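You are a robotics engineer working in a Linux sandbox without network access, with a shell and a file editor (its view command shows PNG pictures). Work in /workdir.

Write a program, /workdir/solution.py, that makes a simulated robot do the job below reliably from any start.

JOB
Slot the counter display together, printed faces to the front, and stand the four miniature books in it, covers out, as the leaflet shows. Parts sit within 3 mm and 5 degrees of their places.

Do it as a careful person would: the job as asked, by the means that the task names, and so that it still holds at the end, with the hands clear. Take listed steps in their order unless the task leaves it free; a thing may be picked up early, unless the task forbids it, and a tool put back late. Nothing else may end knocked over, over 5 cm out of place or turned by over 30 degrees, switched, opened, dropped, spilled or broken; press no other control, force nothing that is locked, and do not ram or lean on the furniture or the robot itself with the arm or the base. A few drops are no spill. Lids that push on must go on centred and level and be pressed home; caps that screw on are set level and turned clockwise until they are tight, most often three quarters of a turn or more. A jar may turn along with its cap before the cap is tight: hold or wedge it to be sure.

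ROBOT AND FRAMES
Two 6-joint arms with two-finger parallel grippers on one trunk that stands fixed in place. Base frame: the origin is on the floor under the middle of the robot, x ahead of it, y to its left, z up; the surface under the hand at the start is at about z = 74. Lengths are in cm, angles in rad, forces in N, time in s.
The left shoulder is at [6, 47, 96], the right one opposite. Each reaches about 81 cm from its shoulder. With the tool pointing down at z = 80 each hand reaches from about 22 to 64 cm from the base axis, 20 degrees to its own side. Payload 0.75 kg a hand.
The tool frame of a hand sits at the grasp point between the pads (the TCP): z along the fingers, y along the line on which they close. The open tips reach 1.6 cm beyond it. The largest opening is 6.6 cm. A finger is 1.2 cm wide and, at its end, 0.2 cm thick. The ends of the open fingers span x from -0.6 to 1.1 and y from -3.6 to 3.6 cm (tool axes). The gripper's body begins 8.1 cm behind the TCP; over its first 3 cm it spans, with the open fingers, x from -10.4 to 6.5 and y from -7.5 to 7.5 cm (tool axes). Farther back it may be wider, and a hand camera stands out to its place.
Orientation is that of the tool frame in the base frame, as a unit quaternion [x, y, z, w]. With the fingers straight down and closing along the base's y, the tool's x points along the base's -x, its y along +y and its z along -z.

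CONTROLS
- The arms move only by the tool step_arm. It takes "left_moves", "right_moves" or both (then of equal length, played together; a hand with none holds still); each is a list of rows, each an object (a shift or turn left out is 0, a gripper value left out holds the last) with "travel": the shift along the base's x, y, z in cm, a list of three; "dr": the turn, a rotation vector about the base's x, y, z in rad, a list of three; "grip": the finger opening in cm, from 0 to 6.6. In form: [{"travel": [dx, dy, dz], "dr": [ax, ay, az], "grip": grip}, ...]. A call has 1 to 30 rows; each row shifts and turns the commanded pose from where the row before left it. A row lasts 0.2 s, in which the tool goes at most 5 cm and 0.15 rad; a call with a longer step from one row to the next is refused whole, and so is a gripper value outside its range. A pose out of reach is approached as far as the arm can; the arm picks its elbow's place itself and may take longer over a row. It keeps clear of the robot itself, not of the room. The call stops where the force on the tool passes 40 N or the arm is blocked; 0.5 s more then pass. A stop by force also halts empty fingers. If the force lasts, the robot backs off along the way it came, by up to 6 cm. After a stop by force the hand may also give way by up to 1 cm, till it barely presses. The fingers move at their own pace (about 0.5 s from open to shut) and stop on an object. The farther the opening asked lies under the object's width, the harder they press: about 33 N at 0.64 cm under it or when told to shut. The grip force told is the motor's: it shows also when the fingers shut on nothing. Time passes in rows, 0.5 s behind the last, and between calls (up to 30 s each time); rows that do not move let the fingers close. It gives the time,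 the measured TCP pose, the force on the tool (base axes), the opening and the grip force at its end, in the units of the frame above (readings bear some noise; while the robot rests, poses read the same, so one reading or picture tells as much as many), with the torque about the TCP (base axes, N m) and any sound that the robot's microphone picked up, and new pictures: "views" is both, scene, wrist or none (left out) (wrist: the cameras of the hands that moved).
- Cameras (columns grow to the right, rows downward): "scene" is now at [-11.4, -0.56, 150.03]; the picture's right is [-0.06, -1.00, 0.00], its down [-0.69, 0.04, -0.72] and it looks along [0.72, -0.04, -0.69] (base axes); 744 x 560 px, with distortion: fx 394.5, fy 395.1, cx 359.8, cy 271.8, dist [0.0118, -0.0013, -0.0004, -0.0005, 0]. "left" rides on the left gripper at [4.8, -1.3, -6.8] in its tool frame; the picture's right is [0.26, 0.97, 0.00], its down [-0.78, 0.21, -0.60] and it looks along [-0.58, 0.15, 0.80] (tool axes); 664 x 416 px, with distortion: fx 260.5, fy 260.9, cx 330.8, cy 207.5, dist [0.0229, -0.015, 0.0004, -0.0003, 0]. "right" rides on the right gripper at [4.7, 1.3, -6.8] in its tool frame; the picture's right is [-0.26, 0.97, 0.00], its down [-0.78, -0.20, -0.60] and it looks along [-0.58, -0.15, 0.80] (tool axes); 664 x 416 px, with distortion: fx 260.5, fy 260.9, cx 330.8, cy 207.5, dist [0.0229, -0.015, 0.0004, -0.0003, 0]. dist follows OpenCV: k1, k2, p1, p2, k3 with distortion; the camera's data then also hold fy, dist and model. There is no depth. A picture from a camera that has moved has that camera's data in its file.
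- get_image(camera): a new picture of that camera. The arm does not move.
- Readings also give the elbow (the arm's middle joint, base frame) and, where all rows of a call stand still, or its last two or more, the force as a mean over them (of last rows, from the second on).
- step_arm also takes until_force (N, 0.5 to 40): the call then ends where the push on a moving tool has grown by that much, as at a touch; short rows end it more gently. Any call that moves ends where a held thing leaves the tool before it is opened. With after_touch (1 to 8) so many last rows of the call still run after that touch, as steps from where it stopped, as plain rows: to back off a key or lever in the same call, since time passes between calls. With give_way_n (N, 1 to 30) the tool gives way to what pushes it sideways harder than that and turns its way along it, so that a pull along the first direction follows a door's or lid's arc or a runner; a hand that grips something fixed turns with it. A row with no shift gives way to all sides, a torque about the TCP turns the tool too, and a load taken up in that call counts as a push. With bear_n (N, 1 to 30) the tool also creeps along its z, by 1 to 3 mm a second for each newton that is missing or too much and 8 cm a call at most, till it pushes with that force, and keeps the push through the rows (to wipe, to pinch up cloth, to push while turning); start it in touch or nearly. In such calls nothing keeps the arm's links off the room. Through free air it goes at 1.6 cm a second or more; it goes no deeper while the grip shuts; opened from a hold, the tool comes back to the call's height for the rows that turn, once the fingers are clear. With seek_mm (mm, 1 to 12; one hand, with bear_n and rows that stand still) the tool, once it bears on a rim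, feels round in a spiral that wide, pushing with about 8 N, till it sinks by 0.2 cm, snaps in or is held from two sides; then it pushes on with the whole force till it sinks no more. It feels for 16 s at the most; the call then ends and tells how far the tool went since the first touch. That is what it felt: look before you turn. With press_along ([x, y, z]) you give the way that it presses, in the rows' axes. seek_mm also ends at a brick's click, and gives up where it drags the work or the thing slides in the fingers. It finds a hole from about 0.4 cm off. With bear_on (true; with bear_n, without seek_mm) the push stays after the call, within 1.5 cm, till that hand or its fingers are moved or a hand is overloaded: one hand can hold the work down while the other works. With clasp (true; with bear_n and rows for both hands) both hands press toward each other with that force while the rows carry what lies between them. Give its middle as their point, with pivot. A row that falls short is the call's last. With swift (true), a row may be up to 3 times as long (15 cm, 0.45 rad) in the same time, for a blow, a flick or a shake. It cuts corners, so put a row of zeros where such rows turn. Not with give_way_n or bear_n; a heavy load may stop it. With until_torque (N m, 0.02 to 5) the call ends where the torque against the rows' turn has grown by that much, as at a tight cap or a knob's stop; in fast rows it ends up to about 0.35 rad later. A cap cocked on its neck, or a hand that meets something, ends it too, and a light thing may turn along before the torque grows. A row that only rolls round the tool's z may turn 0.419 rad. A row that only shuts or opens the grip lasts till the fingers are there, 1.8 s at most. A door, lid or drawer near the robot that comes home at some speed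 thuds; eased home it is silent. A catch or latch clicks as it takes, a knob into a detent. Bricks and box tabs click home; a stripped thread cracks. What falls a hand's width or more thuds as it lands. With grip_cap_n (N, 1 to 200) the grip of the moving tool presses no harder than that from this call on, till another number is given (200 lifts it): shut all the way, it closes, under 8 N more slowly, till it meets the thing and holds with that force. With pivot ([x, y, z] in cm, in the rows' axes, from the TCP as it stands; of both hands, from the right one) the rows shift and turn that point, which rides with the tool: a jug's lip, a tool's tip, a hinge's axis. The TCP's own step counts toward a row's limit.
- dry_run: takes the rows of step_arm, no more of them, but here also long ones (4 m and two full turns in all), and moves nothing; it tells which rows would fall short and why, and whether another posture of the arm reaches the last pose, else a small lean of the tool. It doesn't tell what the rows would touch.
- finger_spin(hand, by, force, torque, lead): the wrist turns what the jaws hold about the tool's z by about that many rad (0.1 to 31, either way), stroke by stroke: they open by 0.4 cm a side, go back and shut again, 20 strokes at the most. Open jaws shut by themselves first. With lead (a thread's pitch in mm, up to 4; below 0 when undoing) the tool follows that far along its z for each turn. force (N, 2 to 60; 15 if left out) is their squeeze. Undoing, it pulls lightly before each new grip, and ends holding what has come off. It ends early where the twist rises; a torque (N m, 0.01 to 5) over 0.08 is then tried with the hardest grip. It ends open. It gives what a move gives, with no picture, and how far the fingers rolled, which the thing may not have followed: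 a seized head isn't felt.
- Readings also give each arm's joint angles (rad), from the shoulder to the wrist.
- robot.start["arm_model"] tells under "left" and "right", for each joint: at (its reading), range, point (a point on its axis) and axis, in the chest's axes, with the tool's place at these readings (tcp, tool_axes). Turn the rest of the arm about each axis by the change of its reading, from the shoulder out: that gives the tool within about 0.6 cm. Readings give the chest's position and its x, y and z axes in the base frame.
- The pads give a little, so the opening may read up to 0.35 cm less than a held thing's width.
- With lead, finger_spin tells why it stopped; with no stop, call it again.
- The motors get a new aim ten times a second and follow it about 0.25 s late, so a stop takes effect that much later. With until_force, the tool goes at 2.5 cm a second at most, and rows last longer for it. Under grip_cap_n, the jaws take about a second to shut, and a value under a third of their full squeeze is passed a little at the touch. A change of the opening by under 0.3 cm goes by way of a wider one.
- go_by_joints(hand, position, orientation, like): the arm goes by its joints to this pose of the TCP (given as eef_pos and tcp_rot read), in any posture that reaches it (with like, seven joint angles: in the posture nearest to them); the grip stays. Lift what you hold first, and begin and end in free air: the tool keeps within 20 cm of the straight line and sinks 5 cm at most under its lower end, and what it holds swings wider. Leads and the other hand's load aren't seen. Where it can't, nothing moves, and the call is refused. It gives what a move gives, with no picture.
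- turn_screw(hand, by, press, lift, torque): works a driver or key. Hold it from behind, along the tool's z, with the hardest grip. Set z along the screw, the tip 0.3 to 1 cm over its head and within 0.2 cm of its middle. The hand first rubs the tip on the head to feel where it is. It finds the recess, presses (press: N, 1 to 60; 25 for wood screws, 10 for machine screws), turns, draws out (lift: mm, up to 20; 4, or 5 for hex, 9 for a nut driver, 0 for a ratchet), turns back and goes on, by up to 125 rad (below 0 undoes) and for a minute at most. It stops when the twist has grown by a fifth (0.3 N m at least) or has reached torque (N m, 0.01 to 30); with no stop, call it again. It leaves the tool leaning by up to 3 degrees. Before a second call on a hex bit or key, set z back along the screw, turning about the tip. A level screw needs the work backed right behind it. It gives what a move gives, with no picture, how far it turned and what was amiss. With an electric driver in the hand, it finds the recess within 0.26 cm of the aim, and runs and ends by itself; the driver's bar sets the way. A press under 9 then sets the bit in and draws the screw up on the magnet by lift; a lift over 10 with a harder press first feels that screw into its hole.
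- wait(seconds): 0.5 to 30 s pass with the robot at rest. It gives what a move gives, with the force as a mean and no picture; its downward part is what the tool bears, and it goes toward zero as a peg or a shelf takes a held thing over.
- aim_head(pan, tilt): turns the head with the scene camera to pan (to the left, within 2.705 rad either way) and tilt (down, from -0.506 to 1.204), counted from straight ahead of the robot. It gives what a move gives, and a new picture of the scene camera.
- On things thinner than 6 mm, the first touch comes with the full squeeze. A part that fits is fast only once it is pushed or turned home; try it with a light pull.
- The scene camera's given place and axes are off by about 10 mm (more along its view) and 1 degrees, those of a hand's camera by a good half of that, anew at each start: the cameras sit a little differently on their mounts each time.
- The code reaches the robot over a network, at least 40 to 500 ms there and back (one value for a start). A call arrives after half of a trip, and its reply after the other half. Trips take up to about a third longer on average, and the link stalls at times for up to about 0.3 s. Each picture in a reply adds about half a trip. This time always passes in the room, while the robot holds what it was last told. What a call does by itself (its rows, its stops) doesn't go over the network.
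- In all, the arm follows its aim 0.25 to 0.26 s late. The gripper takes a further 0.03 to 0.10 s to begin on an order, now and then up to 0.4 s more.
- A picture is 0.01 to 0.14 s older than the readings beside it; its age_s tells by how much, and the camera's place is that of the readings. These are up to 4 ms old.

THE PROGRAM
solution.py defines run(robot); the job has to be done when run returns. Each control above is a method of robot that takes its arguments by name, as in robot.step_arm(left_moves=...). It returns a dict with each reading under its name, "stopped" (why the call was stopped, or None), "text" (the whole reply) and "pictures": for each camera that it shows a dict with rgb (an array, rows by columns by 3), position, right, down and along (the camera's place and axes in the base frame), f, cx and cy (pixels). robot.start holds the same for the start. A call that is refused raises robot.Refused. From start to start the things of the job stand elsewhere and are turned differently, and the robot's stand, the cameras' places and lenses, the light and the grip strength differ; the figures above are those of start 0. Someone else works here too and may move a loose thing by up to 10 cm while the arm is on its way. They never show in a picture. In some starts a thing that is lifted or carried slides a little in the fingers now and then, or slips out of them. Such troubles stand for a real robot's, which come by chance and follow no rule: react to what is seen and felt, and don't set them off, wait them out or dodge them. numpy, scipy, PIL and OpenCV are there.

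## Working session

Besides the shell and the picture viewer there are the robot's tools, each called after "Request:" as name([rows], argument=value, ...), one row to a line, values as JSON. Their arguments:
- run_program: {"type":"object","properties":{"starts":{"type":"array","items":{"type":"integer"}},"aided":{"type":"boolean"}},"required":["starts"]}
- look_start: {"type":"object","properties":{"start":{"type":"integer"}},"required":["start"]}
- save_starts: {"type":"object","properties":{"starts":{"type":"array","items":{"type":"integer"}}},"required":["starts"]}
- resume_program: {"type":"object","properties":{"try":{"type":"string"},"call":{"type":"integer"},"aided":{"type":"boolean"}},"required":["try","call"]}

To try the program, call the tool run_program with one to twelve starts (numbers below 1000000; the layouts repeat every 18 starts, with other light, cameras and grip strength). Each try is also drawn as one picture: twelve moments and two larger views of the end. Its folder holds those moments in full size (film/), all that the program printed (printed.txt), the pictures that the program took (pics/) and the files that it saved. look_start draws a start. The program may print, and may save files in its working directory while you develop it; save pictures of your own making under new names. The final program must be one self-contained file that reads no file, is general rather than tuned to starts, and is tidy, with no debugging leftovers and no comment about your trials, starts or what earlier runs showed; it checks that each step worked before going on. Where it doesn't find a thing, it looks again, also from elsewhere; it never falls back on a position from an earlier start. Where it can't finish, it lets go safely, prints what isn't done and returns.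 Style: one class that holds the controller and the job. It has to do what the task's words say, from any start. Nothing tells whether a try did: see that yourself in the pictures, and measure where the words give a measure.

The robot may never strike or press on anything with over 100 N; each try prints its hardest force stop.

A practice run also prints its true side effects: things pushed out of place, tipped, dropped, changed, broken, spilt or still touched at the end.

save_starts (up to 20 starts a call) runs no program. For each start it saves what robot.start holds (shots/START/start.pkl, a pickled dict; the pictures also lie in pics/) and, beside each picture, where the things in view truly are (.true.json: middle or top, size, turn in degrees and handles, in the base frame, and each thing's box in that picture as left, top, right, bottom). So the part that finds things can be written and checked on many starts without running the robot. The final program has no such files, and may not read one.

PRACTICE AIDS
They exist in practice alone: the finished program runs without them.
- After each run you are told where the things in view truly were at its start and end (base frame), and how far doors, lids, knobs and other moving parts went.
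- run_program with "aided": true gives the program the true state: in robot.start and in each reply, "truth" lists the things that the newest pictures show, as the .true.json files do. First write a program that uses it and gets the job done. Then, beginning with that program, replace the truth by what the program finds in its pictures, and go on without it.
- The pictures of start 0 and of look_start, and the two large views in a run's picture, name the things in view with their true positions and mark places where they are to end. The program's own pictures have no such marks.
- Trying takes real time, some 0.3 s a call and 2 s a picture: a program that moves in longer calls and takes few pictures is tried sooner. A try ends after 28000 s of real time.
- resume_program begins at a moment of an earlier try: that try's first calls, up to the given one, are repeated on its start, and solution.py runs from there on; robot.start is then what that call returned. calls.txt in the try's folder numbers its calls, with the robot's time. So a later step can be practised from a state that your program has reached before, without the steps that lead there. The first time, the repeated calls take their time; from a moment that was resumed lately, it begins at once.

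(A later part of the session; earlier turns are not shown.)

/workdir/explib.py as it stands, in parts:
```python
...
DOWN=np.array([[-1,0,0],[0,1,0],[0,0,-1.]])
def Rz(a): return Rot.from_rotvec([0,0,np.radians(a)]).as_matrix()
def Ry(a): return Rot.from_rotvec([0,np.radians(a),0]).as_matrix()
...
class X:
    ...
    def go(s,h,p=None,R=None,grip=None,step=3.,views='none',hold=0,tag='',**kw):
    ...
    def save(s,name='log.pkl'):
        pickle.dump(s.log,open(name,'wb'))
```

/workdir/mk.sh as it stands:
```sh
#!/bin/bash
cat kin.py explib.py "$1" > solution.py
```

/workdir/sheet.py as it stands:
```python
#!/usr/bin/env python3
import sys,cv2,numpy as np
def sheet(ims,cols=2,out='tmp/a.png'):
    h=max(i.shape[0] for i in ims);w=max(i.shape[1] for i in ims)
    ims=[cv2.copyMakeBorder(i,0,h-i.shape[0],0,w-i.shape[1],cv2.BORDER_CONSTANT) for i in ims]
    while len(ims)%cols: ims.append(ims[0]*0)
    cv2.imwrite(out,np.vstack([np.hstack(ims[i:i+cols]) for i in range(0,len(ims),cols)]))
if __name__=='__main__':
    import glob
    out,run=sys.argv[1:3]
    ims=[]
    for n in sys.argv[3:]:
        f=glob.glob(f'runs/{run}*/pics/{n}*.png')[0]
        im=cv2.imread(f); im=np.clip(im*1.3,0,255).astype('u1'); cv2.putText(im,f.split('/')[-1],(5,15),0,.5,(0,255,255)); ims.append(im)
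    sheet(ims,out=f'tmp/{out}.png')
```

View /workdir/tmp/a.png

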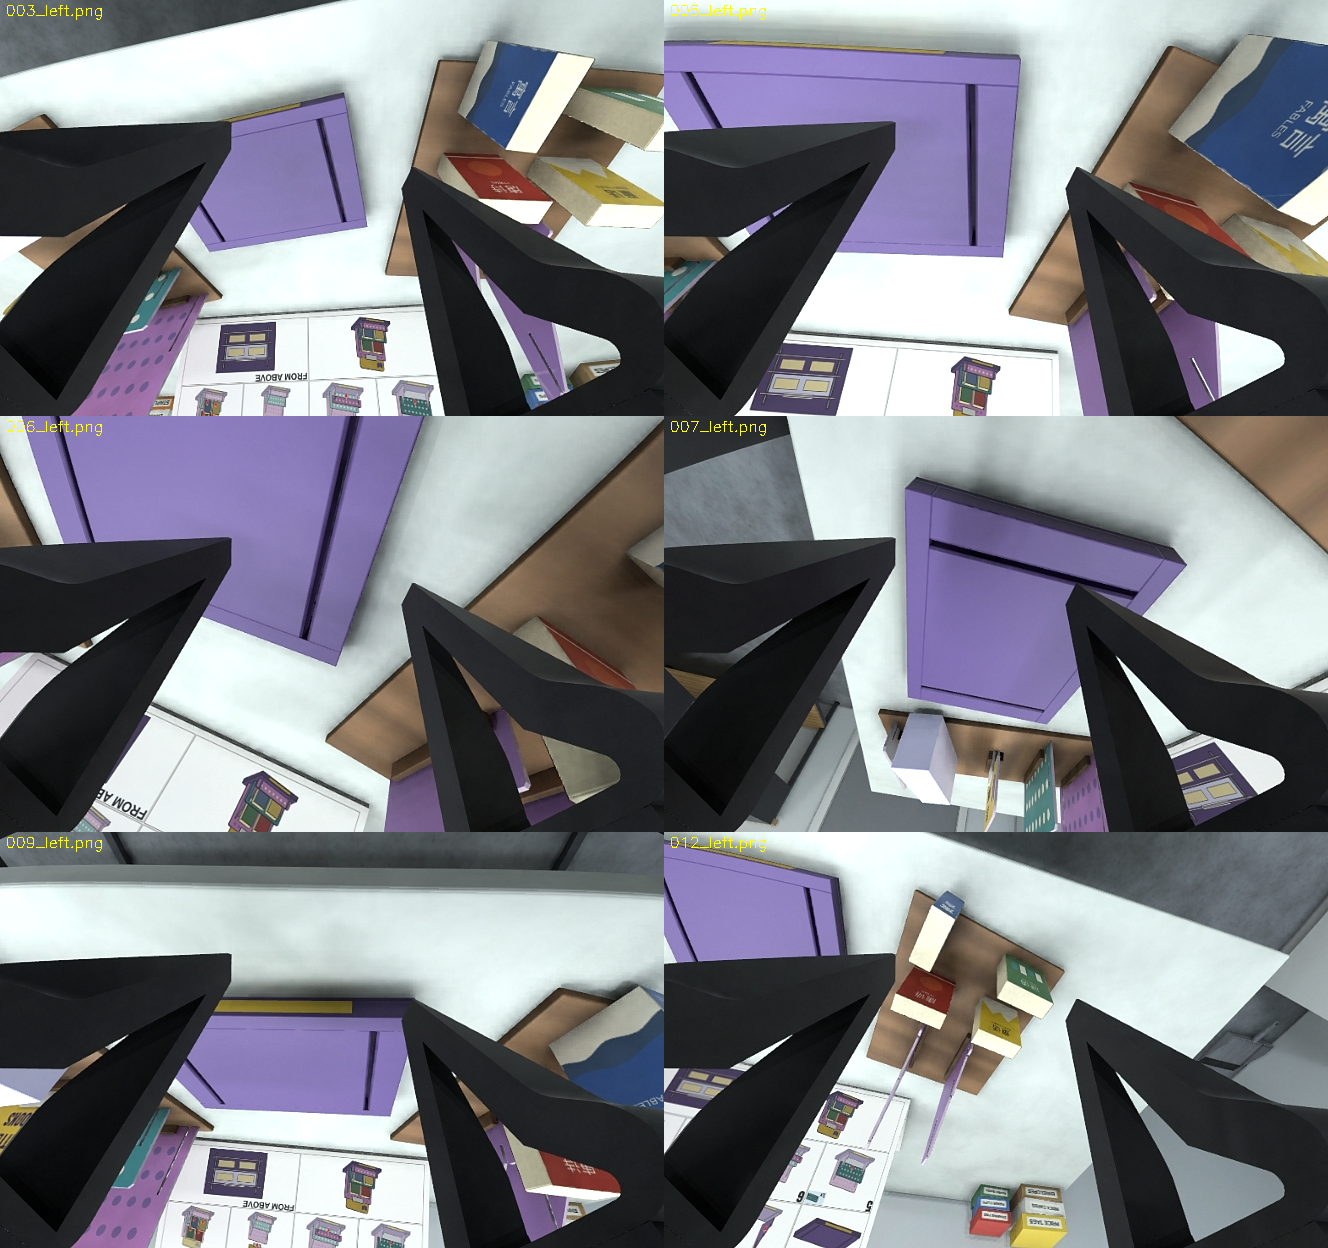

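View /workdir/tmp/b.png

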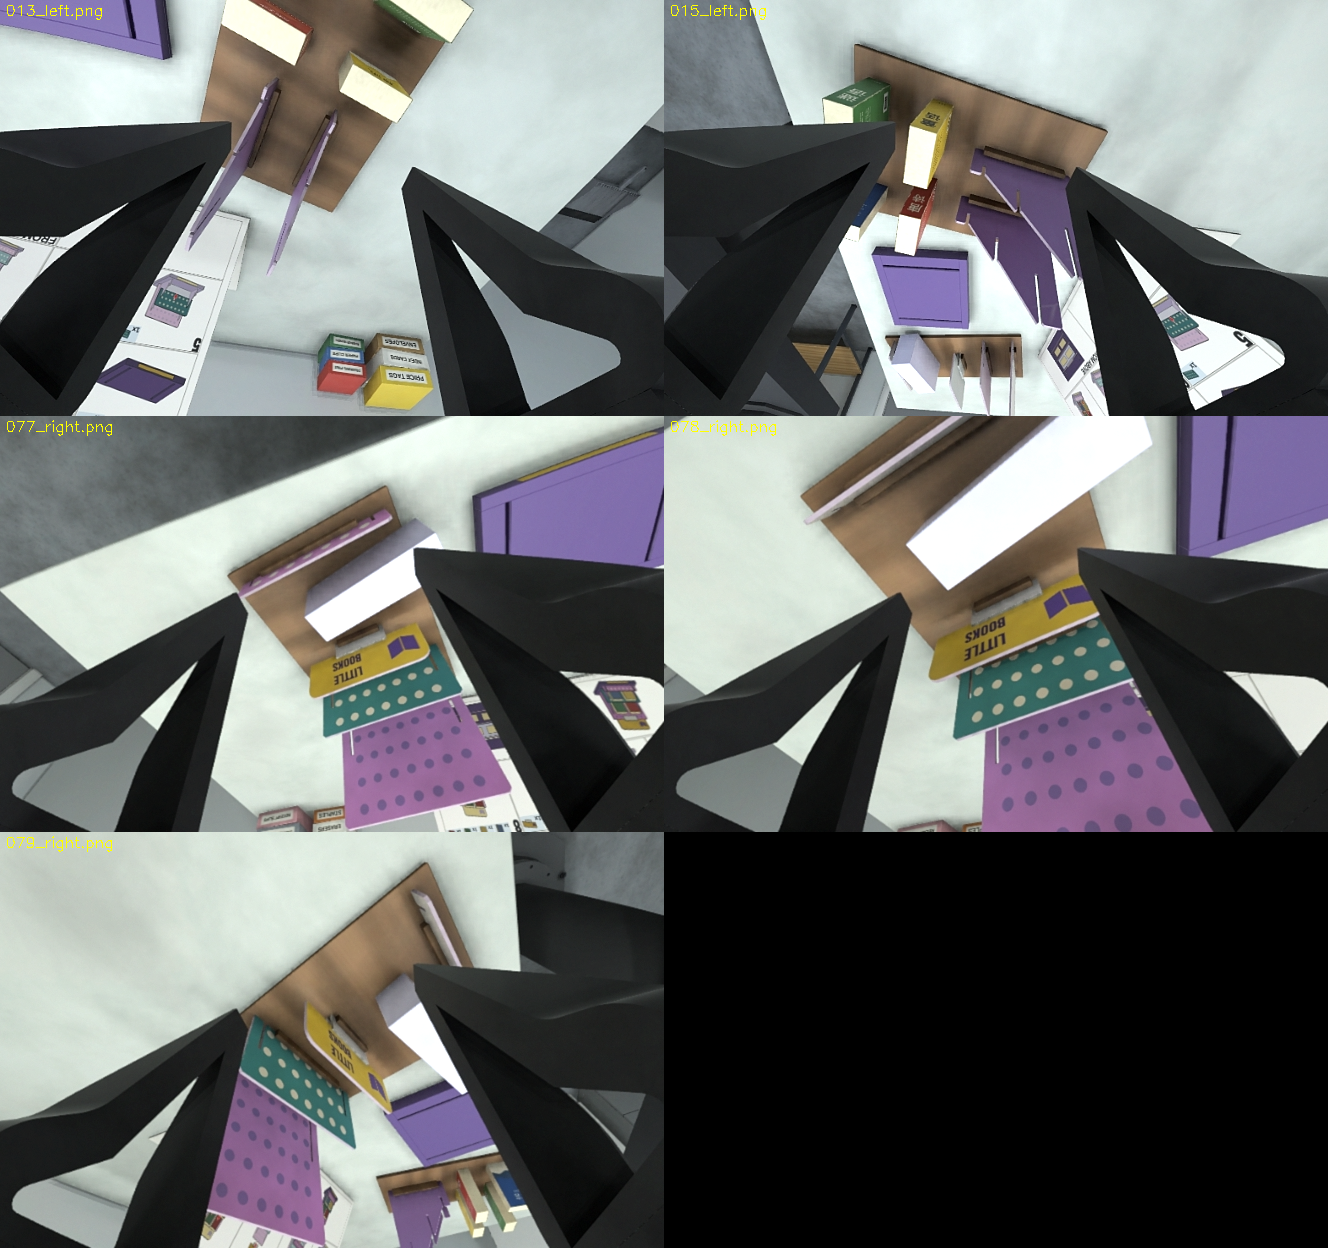

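```bash
cd /workdir; cat > e4.py <<'EOF'
def run(robot):
    x=X(robot)
    T={}
    for t in robot.start['truth']: T.setdefault(t['name'],t)
    def at(t,l): return np.array(t['centre'])+Rz(t['yaw'])@np.array(l,float)
    x.go('right',[30,-40,108],DOWN)
    x.go('left',[36,25,104],DOWN)
    t=T['side panel']; R=Rz(t['yaw']+90)@DOWN
    x.go('left',at(t,[0,4.6,14]),R,grip=3.5,views='wrist',hold=2)
    x.go('left',at(t,[0,4.6,4.5]),R,hold=2)
    x.go('left',grip=0,hold=4,views='wrist')
    x.go('left',at(t,[0,4.6,20]),R,views='wrist',hold=2)
    x.go('left',[38,16,104],DOWN,views='wrist',hold=2)
    x.go('right',[36,-12,100],Rz(90)@Ry(-65)@DOWN)
    x.go('right',[36,6,99],Rz(98)@Ry(-65)@DOWN,views='wrist',hold=2)
    x.go('right',[36,7,94],Rz(98)@Ry(-70)@DOWN,views='wrist',hold=2)
    x.go('right',[36,-12,102],Rz(90)@Ry(-65)@DOWN)
    x.go('right',[30,-40,108],DOWN)
    x.go('left',[36,50,104],DOWN); x.go('left',[36,50,89],DOWN); x.go('left',grip=6.6,hold=3); x.go('left',[36,50,104],DOWN)
    x.go('left',[36,20,104],Rz(-90)@Ry(-65)@DOWN)
    k=0
    for name in ('front lip','header sign','middle panel','back panel'):
        t=T[name]; R=Rz(t['yaw']+180)@DOWN; hh=t['size'][2]/2
        x.go('right',at(t,[0,0,102-t['centre'][2]]),R,grip=3.)
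        x.go('right',at(t,[0,0,hh+4]),R,views='wrist',hold=2)
        x.go('right',at(t,[0,0,hh-0.3]),R,hold=2)
        x.go('right',grip=0,hold=4,views='wrist')
        x.go('right',at(t,[0,0,hh+12]),R,views='wrist',hold=2)
        x.go('right',[36,-14,99+hh],Rz(0)@DOWN,views='wrist',hold=2)
        x.go('left',[36,0,98],Rz(-98)@Ry(-70)@DOWN,views='wrist',hold=2)
        x.go('left',[43,-7,94+3-hh/2],Rz(-98)@Ry(-70)@DOWN,views='wrist',hold=2)
        x.go('left',[36,10,104],Rz(-90)@Ry(-65)@DOWN)
        if name=='header sign':
            x.go('right',[36,-14,99+hh],Rz(90)@DOWN)
            x.go('left',[36,0,98],Rz(-98)@Ry(-70)@DOWN,views='wrist',hold=2)
            x.go('left',[36,10,104],Rz(-90)@Ry(-65)@DOWN)
        x.go('right',[36,-55,104],DOWN); x.go('right',[40,-56-2*k,75.5+2*hh],DOWN); x.go('right',grip=3,hold=3); x.go('right',[36,-55,104],DOWN); k+=1
    x.save()
EOF
./mk.sh e4.py
```

```text
(no output)
```

Request:
run_program(starts=[15,9,16], aided=true)

```text
start 15: the program ran to its end; ended at 170 s after 72 calls; force stops 0; side effects: none; picture: runs/006_start15/film.png
truly, at the start (base frame, cm): display plinth middle [37.5, -5.6, 75.0], turned 93.0 degrees; side panel middle [51.8, 26.8, 82.5], turned -94.0 degrees; side panel middle [51.4, 19.8, 82.5], turned -94.0 degrees; front lip middle [34.3, -30.2, 76.6], turned -94.0 degrees; middle panel middle [54.1, -31.4, 79.2], turned -94.0 degrees; back panel middle [59.9, -31.8, 83.3], turned -94.0 degrees; card step middle [40.8, -30.6, 77.8], turned -94.0 degrees; header sign middle [47.8, -31.0, 78.8], turned -94.0 degrees; red miniature book middle [39.5, 17.8, 78.9], turned 124.0 degrees; green miniature book middle [35.0, 28.6, 78.9], turned 176.0 degrees; yellow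 miniature book middle [41.5, 29.0, 78.9], turned 176.0 degrees; blue miniature book middle [34.4, 20.1, 78.9], turned 176.0 degrees; cross panel holder middle [47.3, -31.0, 75.0], turned -94.0 degrees; side panel holder middle [45.6, 24.1, 75.1], turned -94.0 degrees; counter display leaflet middle [72.7, 4.4, 87.3], turned -91.0 degrees
truly, at the end (base frame, cm): display plinth middle [37.5, -5.6, 75.0], turned 93.0 degrees; side panel middle [32.4, 57.8, 74.1], turned 84.0 degrees; side panel middle [51.4, 19.8, 82.5], turned -94.0 degrees; front lip middle [39.5, -53.9, 74.1], turned 180.0 degrees; middle panel middle [39.8, -52.8, 75.0], turned 173.0 degrees; back panel middle [41.7, -54.8, 75.6], turned 175.0 degrees; card step middle [39.7, -30.1, 77.8], turned -97.0 degrees; header sign middle [40.2, -53.3, 74.6], turned 178.0 degrees; red miniature book middle [39.5, 17.8, 78.9], turned 124.0 degrees; green miniature book middle [35.0, 28.6, 78.9], turned 176.0 degrees; yellow miniature book middle [41.5, 29.0, 78.9], turned 176.0 degrees; blue miniature book middle [34.4, 20.1, 78.9], turned 176.0 degrees; side panel holder middle [45.6, 24.1, 75.1], turned -94.0 degrees; cross panel holder middle [46.1, -30.9, 75.0], turned -97.0 degrees; counter display leaflet middle [72.7, 4.4, 87.3], turned -91.0 degrees
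 -1.7] gap 0.22 None
 right t 126.2 cmd [ 36.  -14.  103.4] err [ 0.07  0.19 -1.17] rot [-1.26  0.8   0.  ] F [1.0, 0.4, -1.8] gap 0.22 None
 left t 128.2 cmd [36.  0. 98.] err [-0.33  0.05  0.08] rot [ 0.35  1.03 -0.96] F [-2.0, 1.9, 0.8] gap 6.59 None
 left t 130.1 cmd [43.  -7.  94.8] err [-0.05  0.15 -0.08] rot [ 0.06  1.04 -0.55] F [-3.5, 2.7, 0.7] gap 6.59 None
 left t 132.2 cmd [ 36.  10. 104.] err [ 0.24 -0.44 -0.42] rot [ 0.14  1.68 -0.98] F [2.7, -1.6, -0.6] gap 6.59 None
 right t 135.7 cmd [ 36. -55. 104.] err [-0.13  0.31  0.17] rot [ 0.57 -0.11 -0.23] F [-2.8, 0.5, -1.8] gap 0.22 None
 right t 137.8 cmd [ 40.  -60.   84.3] err [0.01 0.32 0.64] rot [ 0.46 -0.34 -0.11] F [0.7, 0.4, 0.4] gap 0.22 None
 right t 139.5 cmd [ 40.  -60.   84.3] err [-0.01  0.32  0.53] rot [ 0.46 -0.34  0.  ] F [1.2, 0.3, 1.7] gap 3.01 None
 right t 141.7 cmd [ 36. -55. 104.] err [-0.01  0.15 -0.3 ] rot [ 0.8   0.69 -0.11] F [-1.1, 0.2, -2.0] gap 3.01 None
 right t 145.0 cmd [ 59.9 -31.8 102. ] err [-1.29 -1.31  0.34] rot [ 0.75  0.7  -5.66] F [0.3, 0.2, 0.2] gap 3.01 None
 right t 146.8 cmd [ 59.9 -31.8  95.8] err [-1.87 -1.45 -1.17] rot [ 0.02  3.   -5.65] F [-1.6, -0.5, -1.8] gap 3.01 None
 right t 148.3 cmd [ 59.9 -31.8  91.5] err [-1.54 -1.35 -0.08] rot [ 0.62  1.52 -5.49] F [3.7, 0.5, 1.2] gap 3.01 None
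 right t 150.2 cmd [ 59.9 -31.8  91.5] err [-1.49 -1.38 -0.08] rot [ 0.53  1.28 -3.54] F [4.8, 1.3, 1.9] gap 0.42 None
 right t 151.9 cmd [ 59.9 -31.8 103.8] err [-1.48 -1.4  -1.56] rot [ 0.45  1.2  -5.01] F [-0.9, 0.2, -1.1] gap 0.2 None
 right t 155.7 cmd [ 36.  -14.  107.5] err [-1.33 -1.11 -2.09] rot [-1.03  0.23 -4.93] F [2.6, 1.7, -0.2] gap 0.2 None
 left t 157.7 cmd [36.  0. 98.] err [-0.36  0.1  -0.1 ] rot [ 0.64  0.99 -1.14] F [-2.4, 2.2, 0.1] gap 6.59 None
 left t 159.6 cmd [43.   -7.   92.75] err [-0.1   0.11 -0.24] rot [ 0.47  1.23 -0.8 ] F [-3.6, 3.0, 1.2] gap 6.59 None
 left t 162.0 cmd [ 36.  10. 104.] err [ 0.2  -0.42 -0.24] rot [ 0.07  1.44 -1.21] F [1.9, -2.0, -1.0] gap 6.59 None
 right t 165.5 cmd [ 36. -55. 104.] err [-1.96 -1.21 -1.34] rot [ 0.57  0.34 -5.5 ] F [-2.7, 0.3, -2.0] gap 0.2 None
 right t 167.1 cmd [ 40.  -62.   92.5] err [-1.83 -1.09 -1.02] rot [ 0.57  0.   -5.39] F [-0.9, 0.1, -1.0] gap 0.2 None
 right t 168.8 cmd [ 40.  -62.   92.5] err [-1.81 -1.12 -1.1 ] rot [ 0.69 -0.11 -5.27] F [-1.0, 0.2, 0.3] gap 3.02 None
 right t 170.4 cmd [ 36. -55. 104.] err [-1.69 -1.4  -1.78] rot [ 0.8   0.57 -5.27] F [-0.2, 0.4, -2.2] gap 3.02 None

start 9: the program ran to its end; ended at 165 s after 72 calls; force stops 0; side effects: none; picture: runs/006_start9/film.png
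truly, at the start (base frame, cm): display plinth middle [48.4, -0.6, 75.0], turned 148.0 degrees; side panel middle [47.6, 27.0, 82.5], turned -95.0 degrees; side panel middle [47.1, 20.0, 82.5], turned -95.0 degrees; front lip middle [28.3, -27.9, 76.6], turned -85.0 degrees; middle panel middle [48.0, -26.2, 79.2], turned -85.0 degrees; back panel middle [53.8, -25.7, 83.3], turned -85.0 degrees; card step middle [34.8, -27.3, 77.8], turned -85.0 degrees; header sign middle [41.8, -26.7, 78.8], turned -85.0 degrees; red miniature book middle [36.5, 20.0, 78.9], turned 175.0 degrees; green miniature book middle [30.8, 29.9, 78.9], turned 175.0 degrees; yellow miniature book middle [37.3, 29.4, 78.9], turned 175.0 degrees; blue miniature book middle [30.1, 20.5, 78.9], turned 175.0 degrees; side panel holder middle [41.4, 24.4, 75.1], turned -95.0 degrees; cross panel holder middle [41.3, -26.8, 75.0], turned -85.0 degrees; counter display leaflet middle [72.4, -3.5, 87.3], turned -91.0 degrees
truly, at the end (base frame, cm): display plinth middle [48.4, -0.6, 75.0], turned 148.0 degrees; side panel middle [30.7, 57.6, 74.1], turned 79.0 degrees; side panel middle [47.1, 20.0, 82.5], turned -95.0 degrees; front lip middle [39.5, -54.6, 74.1], turned -171.0 degrees; middle panel middle [47.4, -26.5, 79.2], turned -80.0 degrees; back panel middle [39.9, -54.4, 75.1], turned -172.0 degrees; card step middle [34.6, -28.7, 77.8], turned -80.0 degrees; header sign middle [39.8, -54.6, 74.6], turned -169.0 degrees; red miniature book middle [36.5, 20.0, 78.9], turned 175.0 degrees; green miniature book middle [30.8, 29.9, 78.9], turned 175.0 degrees; yellow miniature book middle [37.3, 29.4, 78.9], turned 175.0 degrees; blue miniature book middle [30.1, 20.5, 78.9], turned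 175.0 degrees; side panel holder middle [41.4, 24.3, 75.1], turned -95.0 degrees; cross panel holder middle [40.7, -27.6, 75.0], turned -80.0 degrees; counter display leaflet middle [72.4, -3.5, 87.3], turned -91.0 degrees
F [0.0, -0.3, -2.0] gap 0.0 None
 right t 122.0 cmd [ 36.  -14.  103.4] err [-0.05 -0.16 -0.88] rot [-0.8   1.15  0.34] F [0.7, 2.0, -0.5] gap 0.0 None
 left t 124.1 cmd [36.  0. 98.] err [-0.09  0.13 -0.02] rot [ 0.24  1.15 -0.94] F [-2.1, 2.7, 1.0] gap 6.6 None
 left t 125.9 cmd [43.  -7.  94.8] err [ 0.1   0.13 -0.19] rot [ 0.17  1.05 -0.66] F [-3.5, 3.4, 0.7] gap 6.6 None
 left t 128.0 cmd [ 36.  10. 104.] err [ 0.25 -0.37 -0.38] rot [ 0.    1.6  -1.11] F [2.9, -1.8, -1.8] gap 6.6 None
 right t 131.4 cmd [ 36. -55. 104.] err [-0.23 -0.03  0.3 ] rot [ 1.03  0.23 -0.11] F [-2.5, 0.8, -1.9] gap 0.0 None
 right t 133.3 cmd [ 40.  -60.   84.3] err [-0.04 -0.08  0.84] rot [ 0.92 -0.23  0.  ] F [1.0, 0.5, 0.1] gap 0.0 None
 right t 134.9 cmd [ 40.  -60.   84.3] err [ 0.01 -0.11  0.78] rot [ 1.03 -0.34  0.11] F [-0.2, -0.2, 1.9] gap 2.98 None
 right t 136.9 cmd [ 36. -55. 104.] err [-0.16 -0.24 -0.28] rot [1.49 1.03 0.  ] F [0.4, 0.1, -1.7] gap 2.98 None
 right t 140.3 cmd [ 53.8 -25.7 102. ] err [-0.1  -0.19  0.15] rot [ 0.25  1.79 -0.22] F [-5.6, -1.9, -1.2] gap 2.98 None
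 right t 141.9 cmd [ 53.8 -25.7  95.8] err [-0.14 -0.26 -0.99] rot [-0.45  2.9  -0.13] F [3.5, 1.8, 0.3] gap 2.98 None
 right t 143.3 cmd [ 53.8 -25.7  91.5] err [-0.13 -0.21 -0.19] rot [-0.09  2.1  -0.06] F [2.8, 2.1, 0.6] gap 2.98 None
 right t 145.2 cmd [ 53.8 -25.7  91.5] err [-0.2  -0.23 -0.17] rot [-0.01  2.19 -0.3 ] F [-0.4, 0.0, 0.3] gap 0.19 None
 right t 147.2 cmd [ 53.8 -25.7 103.8] err [-0.04 -0.27 -0.03] rot [-0.09  2.1  -0.06] F [-5.3, -3.1, -3.7] gap 0.19 None
 right t 151.0 cmd [ 36.  -14.  107.5] err [ 0.22  0.14 -0.67] rot [-0.34  0.8   0.23] F [2.5, 3.5, 0.6] gap 0.19 None
 left t 152.9 cmd [36.  0. 98.] err [-0.18  0.08 -0.16] rot [ 0.4   1.17 -0.75] F [-2.0, 1.7, 1.1] gap 6.6 None
 left t 154.8 cmd [43.   -7.   92.75] err [ 0.12  0.14 -0.21] rot [ 0.29  1.16 -0.64] F [-3.2, 2.7, 0.6] gap 6.6 None
 left t 157.0 cmd [ 36.  10. 104.] err [ 0.16 -0.39 -0.38] rot [ 0.03  1.57 -1.  ] F [2.6, -2.2, -1.0] gap 6.6 None
 right t 160.4 cmd [ 36. -55. 104.] err [-0.39 -0.01  0.28] rot [1.26 0.46 0.  ] F [-2.1, 1.2, -0.6] gap 0.19 None
 right t 162.0 cmd [ 40.  -62.   92.5] err [-0.13  0.05  0.68] rot [ 1.15 -0.11  0.  ] F [0.8, 0.5, -0.1] gap 0.19 None
 right t 163.6 cmd [ 40.  -62.   92.5] err [-0.08  0.04  0.55] rot [ 1.26 -0.11  0.  ] F [-0.6, 0.6, 0.5] gap 3.0 None
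 right t 165.2 cmd [ 36. -55. 104.] err [-0.04 -0.16 -0.34] rot [1.6  1.15 0.  ] F [-0.2, 0.1, -1.2] gap 3.0 None

start 16: the program ran to its end; ended at 171 s after 72 calls; force stops 0; side effects: none; picture: runs/006_start16/film.png
truly, at the start (base frame, cm): display plinth middle [53.8, -1.2, 75.0], turned -63.0 degrees; side panel middle [50.7, 25.9, 82.5], turned -92.0 degrees; side panel middle [50.5, 18.9, 82.5], turned -92.0 degrees; front lip middle [34.3, -27.0, 76.6], turned -87.0 degrees; middle panel middle [54.1, -26.0, 79.2], turned -87.0 degrees; back panel middle [59.9, -25.7, 83.3], turned -87.0 degrees; card step middle [34.9, 0.5, 77.0], turned 100.0 degrees; header sign middle [47.8, -26.3, 78.8], turned -87.0 degrees; red miniature book middle [40.0, 18.4, 78.9], turned 178.0 degrees; green miniature book middle [33.8, 28.0, 78.9], turned 178.0 degrees; yellow miniature book middle [39.5, 26.7, 78.9], turned -5.0 degrees; blue miniature book middle [33.5, 18.6, 78.9], turned 178.0 degrees; cross panel holder middle [47.3, -26.3, 75.0], turned -87.0 degrees; side panel holder middle [44.6, 22.9, 75.1], turned -92.0 degrees
truly, at the end (base frame, cm): display plinth middle [53.8, -1.2, 75.0], turned -63.0 degrees; side panel middle [32.0, 57.6, 74.1], turned 67.0 degrees; side panel middle [50.5, 18.9, 82.5], turned -92.0 degrees; front lip middle [39.7, -56.1, 75.8], turned 176.0 degrees; middle panel middle [39.6, -59.9, 78.4], turned 177.0 degrees; back panel middle [60.4, -25.8, 83.3], turned -88.0 degrees; card step middle [34.9, 0.5, 77.0], turned 100.0 degrees; header sign middle [40.0, -58.1, 78.0], turned 177.0 degrees; red miniature book middle [40.0, 18.4, 78.9], turned 178.0 degrees; green miniature book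 middle [33.8, 28.0, 78.9], turned 178.0 degrees; yellow miniature book middle [39.5, 26.7, 78.9], turned -5.0 degrees; blue miniature book middle [33.5, 18.6, 78.9], turned 178.0 degrees; side panel holder middle [44.7, 22.9, 75.1], turned -92.0 degrees
 [ 36.  -14.  103.4] err [ 0.09  0.2  -0.74] rot [-0.57  0.8   0.11] F [1.2, 2.0, -1.1] gap 0.22 None
 left t 128.9 cmd [36.  0. 98.] err [-0.29  0.04 -0.29] rot [ 0.41  0.96 -0.91] F [-2.3, 1.6, 0.8] gap 6.61 None
 left t 130.8 cmd [43.  -7.  94.8] err [-0.02  0.34 -0.57] rot [ 0.47  1.1  -0.71] F [-3.3, 2.1, 0.6] gap 6.61 None
 left t 133.0 cmd [ 36.  10. 104.] err [ 0.22 -0.39 -0.88] rot [ 0.41  1.23 -0.78] F [2.2, -1.6, -1.8] gap 6.61 None
 right t 136.4 cmd [ 36. -55. 104.] err [-0.28  0.12  0.45] rot [ 0.92  0.34 -0.34] F [-2.1, 0.9, -2.1] gap 0.22 None
 right t 138.5 cmd [ 40.  -60.   84.3] err [-0.07  0.35  0.9 ] rot [ 1.03  0.   -0.11] F [-0.4, -0.6, 0.7] gap 0.22 None
 right t 140.2 cmd [ 40.  -60.   84.3] err [-0.06  0.37  0.8 ] rot [1.15 0.   0.  ] F [-0.5, -0.1, 0.6] gap 3.02 None
 right t 142.2 cmd [ 36. -55. 104.] err [-0.11  0.07 -0.03] rot [ 1.26  1.03 -0.11] F [1.2, -0.9, -0.4] gap 3.02 None
 right t 145.6 cmd [ 59.9 -25.7 102. ] err [-2.81 -3.57  0.21] rot [  0.28   1.63 -11.19] F [0.6, 1.1, 1.0] gap 3.02 None
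 right t 147.3 cmd [ 59.9 -25.7  95.8] err [-3.11 -3.62 -1.34] rot [ -0.58   3.72 -11.11] F [1.1, 1.1, -1.5] gap 3.02 None
 right t 148.8 cmd [ 59.9 -25.7  91.5] err [-2.56 -3.62  1.82] rot [  1.06  -0.05 -11.19] F [2.7, 0.3, 14.4] gap 3.02 None
 right t 150.7 cmd [ 59.9 -25.7  91.5] err [-2.5  -3.94  1.72] rot [  0.97   0.03 -11.27] F [-2.1, -1.1, 11.6] gap 0.02 None
 right t 152.5 cmd [ 59.9 -25.7 103.8] err [-2.85 -3.63 -1.43] rot [  0.28   1.79 -10.7 ] F [-0.9, -1.0, 0.1] gap 0.02 None
 right t 156.5 cmd [ 36.  -14.  107.5] err [-2.81 -3.21 -1.85] rot [ -0.57   0.69 -10.67] F [2.0, 2.2, 1.1] gap 0.02 None
 left t 158.4 cmd [36.  0. 98.] err [-0.19  0.15 -0.43] rot [ 0.53  1.07 -0.89] F [-1.8, 1.7, 0.2] gap 6.61 None
 left t 160.4 cmd [43.   -7.   92.75] err [-0.11  0.18 -0.56] rot [ 0.36  1.26 -0.92] F [-3.2, 2.5, 1.2] gap 6.61 None
 left t 162.7 cmd [ 36.  10. 104.] err [ 0.15 -0.19 -0.43] rot [ 0.18  1.73 -0.91] F [2.4, -0.9, -0.7] gap 6.61 None
 right t 166.2 cmd [ 36. -55. 104.] err [-3.29 -2.97 -1.16] rot [  0.8    0.34 -10.91] F [-1.9, 0.8, -1.1] gap 0.02 None
 right t 167.9 cmd [ 40.  -62.   92.5] err [-3.49 -3.11 -1.24] rot [  1.15   0.34 -10.78] F [-1.8, 1.6, -0.3] gap 0.02 None
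 right t 169.5 cmd [ 40.  -62.   92.5] err [-3.41 -3.21 -1.3 ] rot [  1.15   0.23 -10.67] F [-1.3, 1.7, -0.6] gap 2.98 None
 right t 171.2 cmd [ 36. -55. 104.] err [-3.17 -3.49 -1.65] rot [  1.26   0.8  -10.67] F [1.0, 0.2, -1.4] gap 2.98 None
```

```bash
cd /workdir; ls runs; ls runs/006*/pics/*.png | xargs -n1 basename | tr '\n' ' '; grep -v "gap 6" runs/006*/printed.txt | cut -c1-150 | head -30
```

```text
002_start1
003_start0
004_start15
005_start8
006_start15
006_start16
006_start9
000_left.png 000_right.png 000_scene.png 003_left.png 006_left.png 007_left.png 009_left.png 012_right.png 013_right.png 026_right.png 028_right.png 030_right.png 031_right.png 033_left.png 034_left.png 044_right.png 046_right.png 048_right.png 049_right.png 051_left.png 052_left.png 056_left.png 066_right.png 068_right.png 069_right.png 071_right.png 072_left.png 073_left.png 082_right.png 085_right.png 086_right.png 087_right.png 089_left.png 090_left.png 000_left.png 000_right.png 000_scene.png 003_left.png 006_left.png 007_left.png 009_left.png 012_right.png 013_right.png 026_right.png 028_right.png 030_right.png 031_right.png 033_left.png 034_left.png 044_right.png 046_right.png 048_right.png 049_right.png 051_left.png 052_left.png 056_left.png 066_right.png 068_right.png 069_right.png 071_right.png 072_left.png 073_left.png 082_right.png 085_right.png 086_right.png 087_right.png 089_left.png 090_left.png 000_left.png 000_right.png 000_scene.png 003_left.png 006_left.png 007_left.png 009_left.png 012_right.png 013_right.png 025_right.png 028_right.png 029_right.png 031_right.png 032_left.png 034_left.png 043_right.png 046_right.png 047_right.png 049_right.png 050_left.png 052_left.png 056_left.png 065_right.png 068_right.png 069_right.png 070_right.png 072_left.png 073_left.png 082_right.png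 084_right.png 085_right.png 086_right.png 088_left.png 089_left.png runs/006_start15/printed.txt: left t 6.6 cmd [56.39 26.48 96.5 ] err [-0.19 -0.19  0.3 ] rot [-0.79  0.26  0.45] F [-6.9, 2.5, -1.9] gap 3.49 None
runs/006_start15/printed.txt: left t 8.6 cmd [56.39 26.48 87.  ] err [-0.13 -0.19  0.67] rot [-0.92 -0.08  0.45] F [0.5, -0.2, 0.9] gap 3.49 None
runs/006_start15/printed.txt: left t 10.8 cmd [56.39 26.48 87.  ] err [-0.15 -0.06  0.45] rot [-0.79  0.26  0.45] F [-4.9, 1.3, 0.7] gap 0.24 None
runs/006_start15/printed.txt: left t 13.2 cmd [ 56.39  26.48 102.5 ] err [-0.03 -0.09 -0.93] rot [-0.06  1.61 -0.24] F [0.7, 0.2, -1.2] gap 0.25 None
runs/006_start15/printed.txt: left t 16.0 cmd [ 38.  16. 104.] err [ 0.19 -0.13 -0.44] rot [ 0.23  0.8  -0.11] F [3.7, -3.8, 1.0] gap 0.25 None
runs/006_start15/printed.txt: left t 33.2 cmd [ 36.  50. 104.] err [ 0.07 -0.25  0.31] rot [-1.15  0.34  0.11] F [2.9, 1.2, 0.4] gap 0.25 None
runs/006_start15/printed.txt: left t 34.9 cmd [36. 50. 89.] err [-0.23 -0.21  0.92] rot [-1.15 -0.46 -0.23] F [0.0, -0.5, 1.8] gap 0.25 None
runs/006_start15/printed.txt: right t 45.5 cmd [ 34.3 -30.2 102. ] err [-0.22 -0.3   0.09] rot [ 0.45  1.2  -0.78] F [-2.2, -1.1, -1.6] gap 3.02 None
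runs/006_start15/printed.txt: right t 48.0 cmd [ 34.3 -30.2  82.4] err [ 0.05 -0.11  0.57] rot [ 0.74  0.38 -0.3 ] F [1.3, 0.6, 1.7] gap 3.02 None
runs/006_start15/printed.txt: right t 49.5 cmd [ 34.3 -30.2  78.1] err [ 0.06 -0.11  0.6 ] rot [ 0.74  0.38 -0.3 ] F [0.4, -0.5, 1.9] gap 3.02 None
runs/006_start15/printed.txt: right t 51.5 cmd [ 34.3 -30.2  78.1] err [ 0.02 -0.12  0.55] rot [0.59 0.55 0.44] F [-0.1, -0.2, 3.9] gap 0.21 None
runs/006_start15/printed.txt: right t 53.7 cmd [ 34.3 -30.2  90.4] err [-0.48 -0.27 -0.42] rot [-0.09  1.95  0.03] F [-0.6, -0.4, -2.1] gap 0.21 None
runs/006_start15/printed.txt: right t 57.4 cmd [ 36.  -14.  100.8] err [-0.1  -0.13 -0.07] rot [-0.34  0.   -0.11] F [-2.3, -3.6, -1.8] gap 0.21 None
runs/006_start15/printed.txt: right t 67.5 cmd [ 36. -55. 104.] err [-0.06  0.22  0.12] rot [ 0.57  0.   -0.23] F [-2.9, 1.1, -2.1] gap 0.21 None
runs/006_start15/printed.txt: right t 70.0 cmd [ 40.  -56.   79.1] err [-0.08  0.24  0.52] rot [ 0.46 -0.23 -0.23] F [-0.1, 0.5, 0.6] gap 0.21 None
runs/006_start15/printed.txt: right t 71.6 cmd [ 40.  -56.   79.1] err [-0.11  0.23  0.47] rot [ 0.46 -0.23 -0.23] F [0.3, -0.5, 0.5] gap 3.0 None
runs/006_start15/printed.txt: right t 74.1 cmd [ 36. -55. 104.] err [-0.05  0.08 -0.47] rot [ 0.92  1.03 -0.11] F [-0.3, 0.1, -1.0] gap 3.0 None
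runs/006_start15/printed.txt: right t 77.3 cmd [ 47.8 -31.  102. ] err [-0.13 -0.07 -0.02] rot [ 0.29  1.37 -0.3 ] F [-4.0, -1.9, -0.8] gap 3.0 None
runs/006_start15/printed.txt: right t 79.6 cmd [ 47.8 -31.   86.8] err [ 0.07 -0.03  0.49] rot [ 0.52  0.95 -0.13] F [0.9, 0.4, 1.8] gap 3.0 None
runs/006_start15/printed.txt: right t 81.1 cmd [ 47.8 -31.   82.5] err [-0.01 -0.05  0.44] rot [ 0.44  1.04 -0.3 ] F [0.1, 0.0, 1.7] gap 3.0 None
runs/006_start15/printed.txt: right t 83.0 cmd [ 47.8 -31.   82.5] err [-0.08  0.    0.38] rot [0.44 1.04 0.92] F [-2.6, -0.5, 9.0] gap 0.21 None
runs/006_start15/printed.txt: right t 85.1 cmd [ 47.8 -31.   94.8] err [-0.26  0.05 -1.05] rot [0.17 2.51 0.35] F [1.0, -0.2, -1.9] gap 0.21 None
runs/006_start15/printed.txt: right t 88.9 cmd [ 36. -14. 103.] err [-0.14  0.01  0.07] rot [-0.34 -0.34 -0.11] F [-2.5, -2.7, -1.8] gap 0.21 None
runs/006_start15/printed.txt: right t 98.3 cmd [ 36. -14. 103.] err [-0.09  0.06  0.04] rot [ 0.08  1.05 -0.32] F [-1.4, -2.1, -1.5] gap 0.21 None
runs/006_start15/printed.txt: right t 105.3 cmd [ 36. -55. 104.] err [-0.25  0.27  0.12] rot [0.46 0.11 0.34] F [-3.3, 0.7, -1.5] gap 0.21 None
runs/006_start15/printed.txt: right t 107.5 cmd [ 40.  -58.   83.5] err [-0.06  0.24  0.66] rot [ 0.46 -0.46  0.  ] F [0.1, 0.0, 1.1] gap 0.21 None
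runs/006_start15/printed.txt: right t 109.2 cmd [ 40.  -58.   83.5] err [-0.04  0.22  0.5 ] rot [ 0.46 -0.46  0.11] F [0.1, -0.9, 1.5] gap 2.99 None
runs/006_start15/printed.txt: right t 111.4 cmd [ 36. -55. 104.] err [-0.03  0.04 -0.42] rot [0.8 0.8 0. ] F [-0.6, 0.4, -1.5] gap 2.99 None
runs/006_start15/printed.txt: right t 114.7 cmd [ 54.1 -31.4 102. ] err [-0.15 -0.05 -0.08] rot [ 0.61  1.19 -0.46] F [-5.2, -1.0, -1.9] gap 2.99 None
runs/006_start15/printed.txt: right t 116.8 cmd [ 54.1 -31.4  87.6] err [0.04 0.   0.4 ] rot [ 0.68  0.79 -0.46] F [1.6, -0.1, 1.7] gap 2.99 None
```

```bash
cd /workdir; python3 sheet.py a 006_start15 012 013 033 034 051 056 072 089; python3 sheet.py b 006_start15 006 009 030 048 069 086
```

```text
(no output)
```

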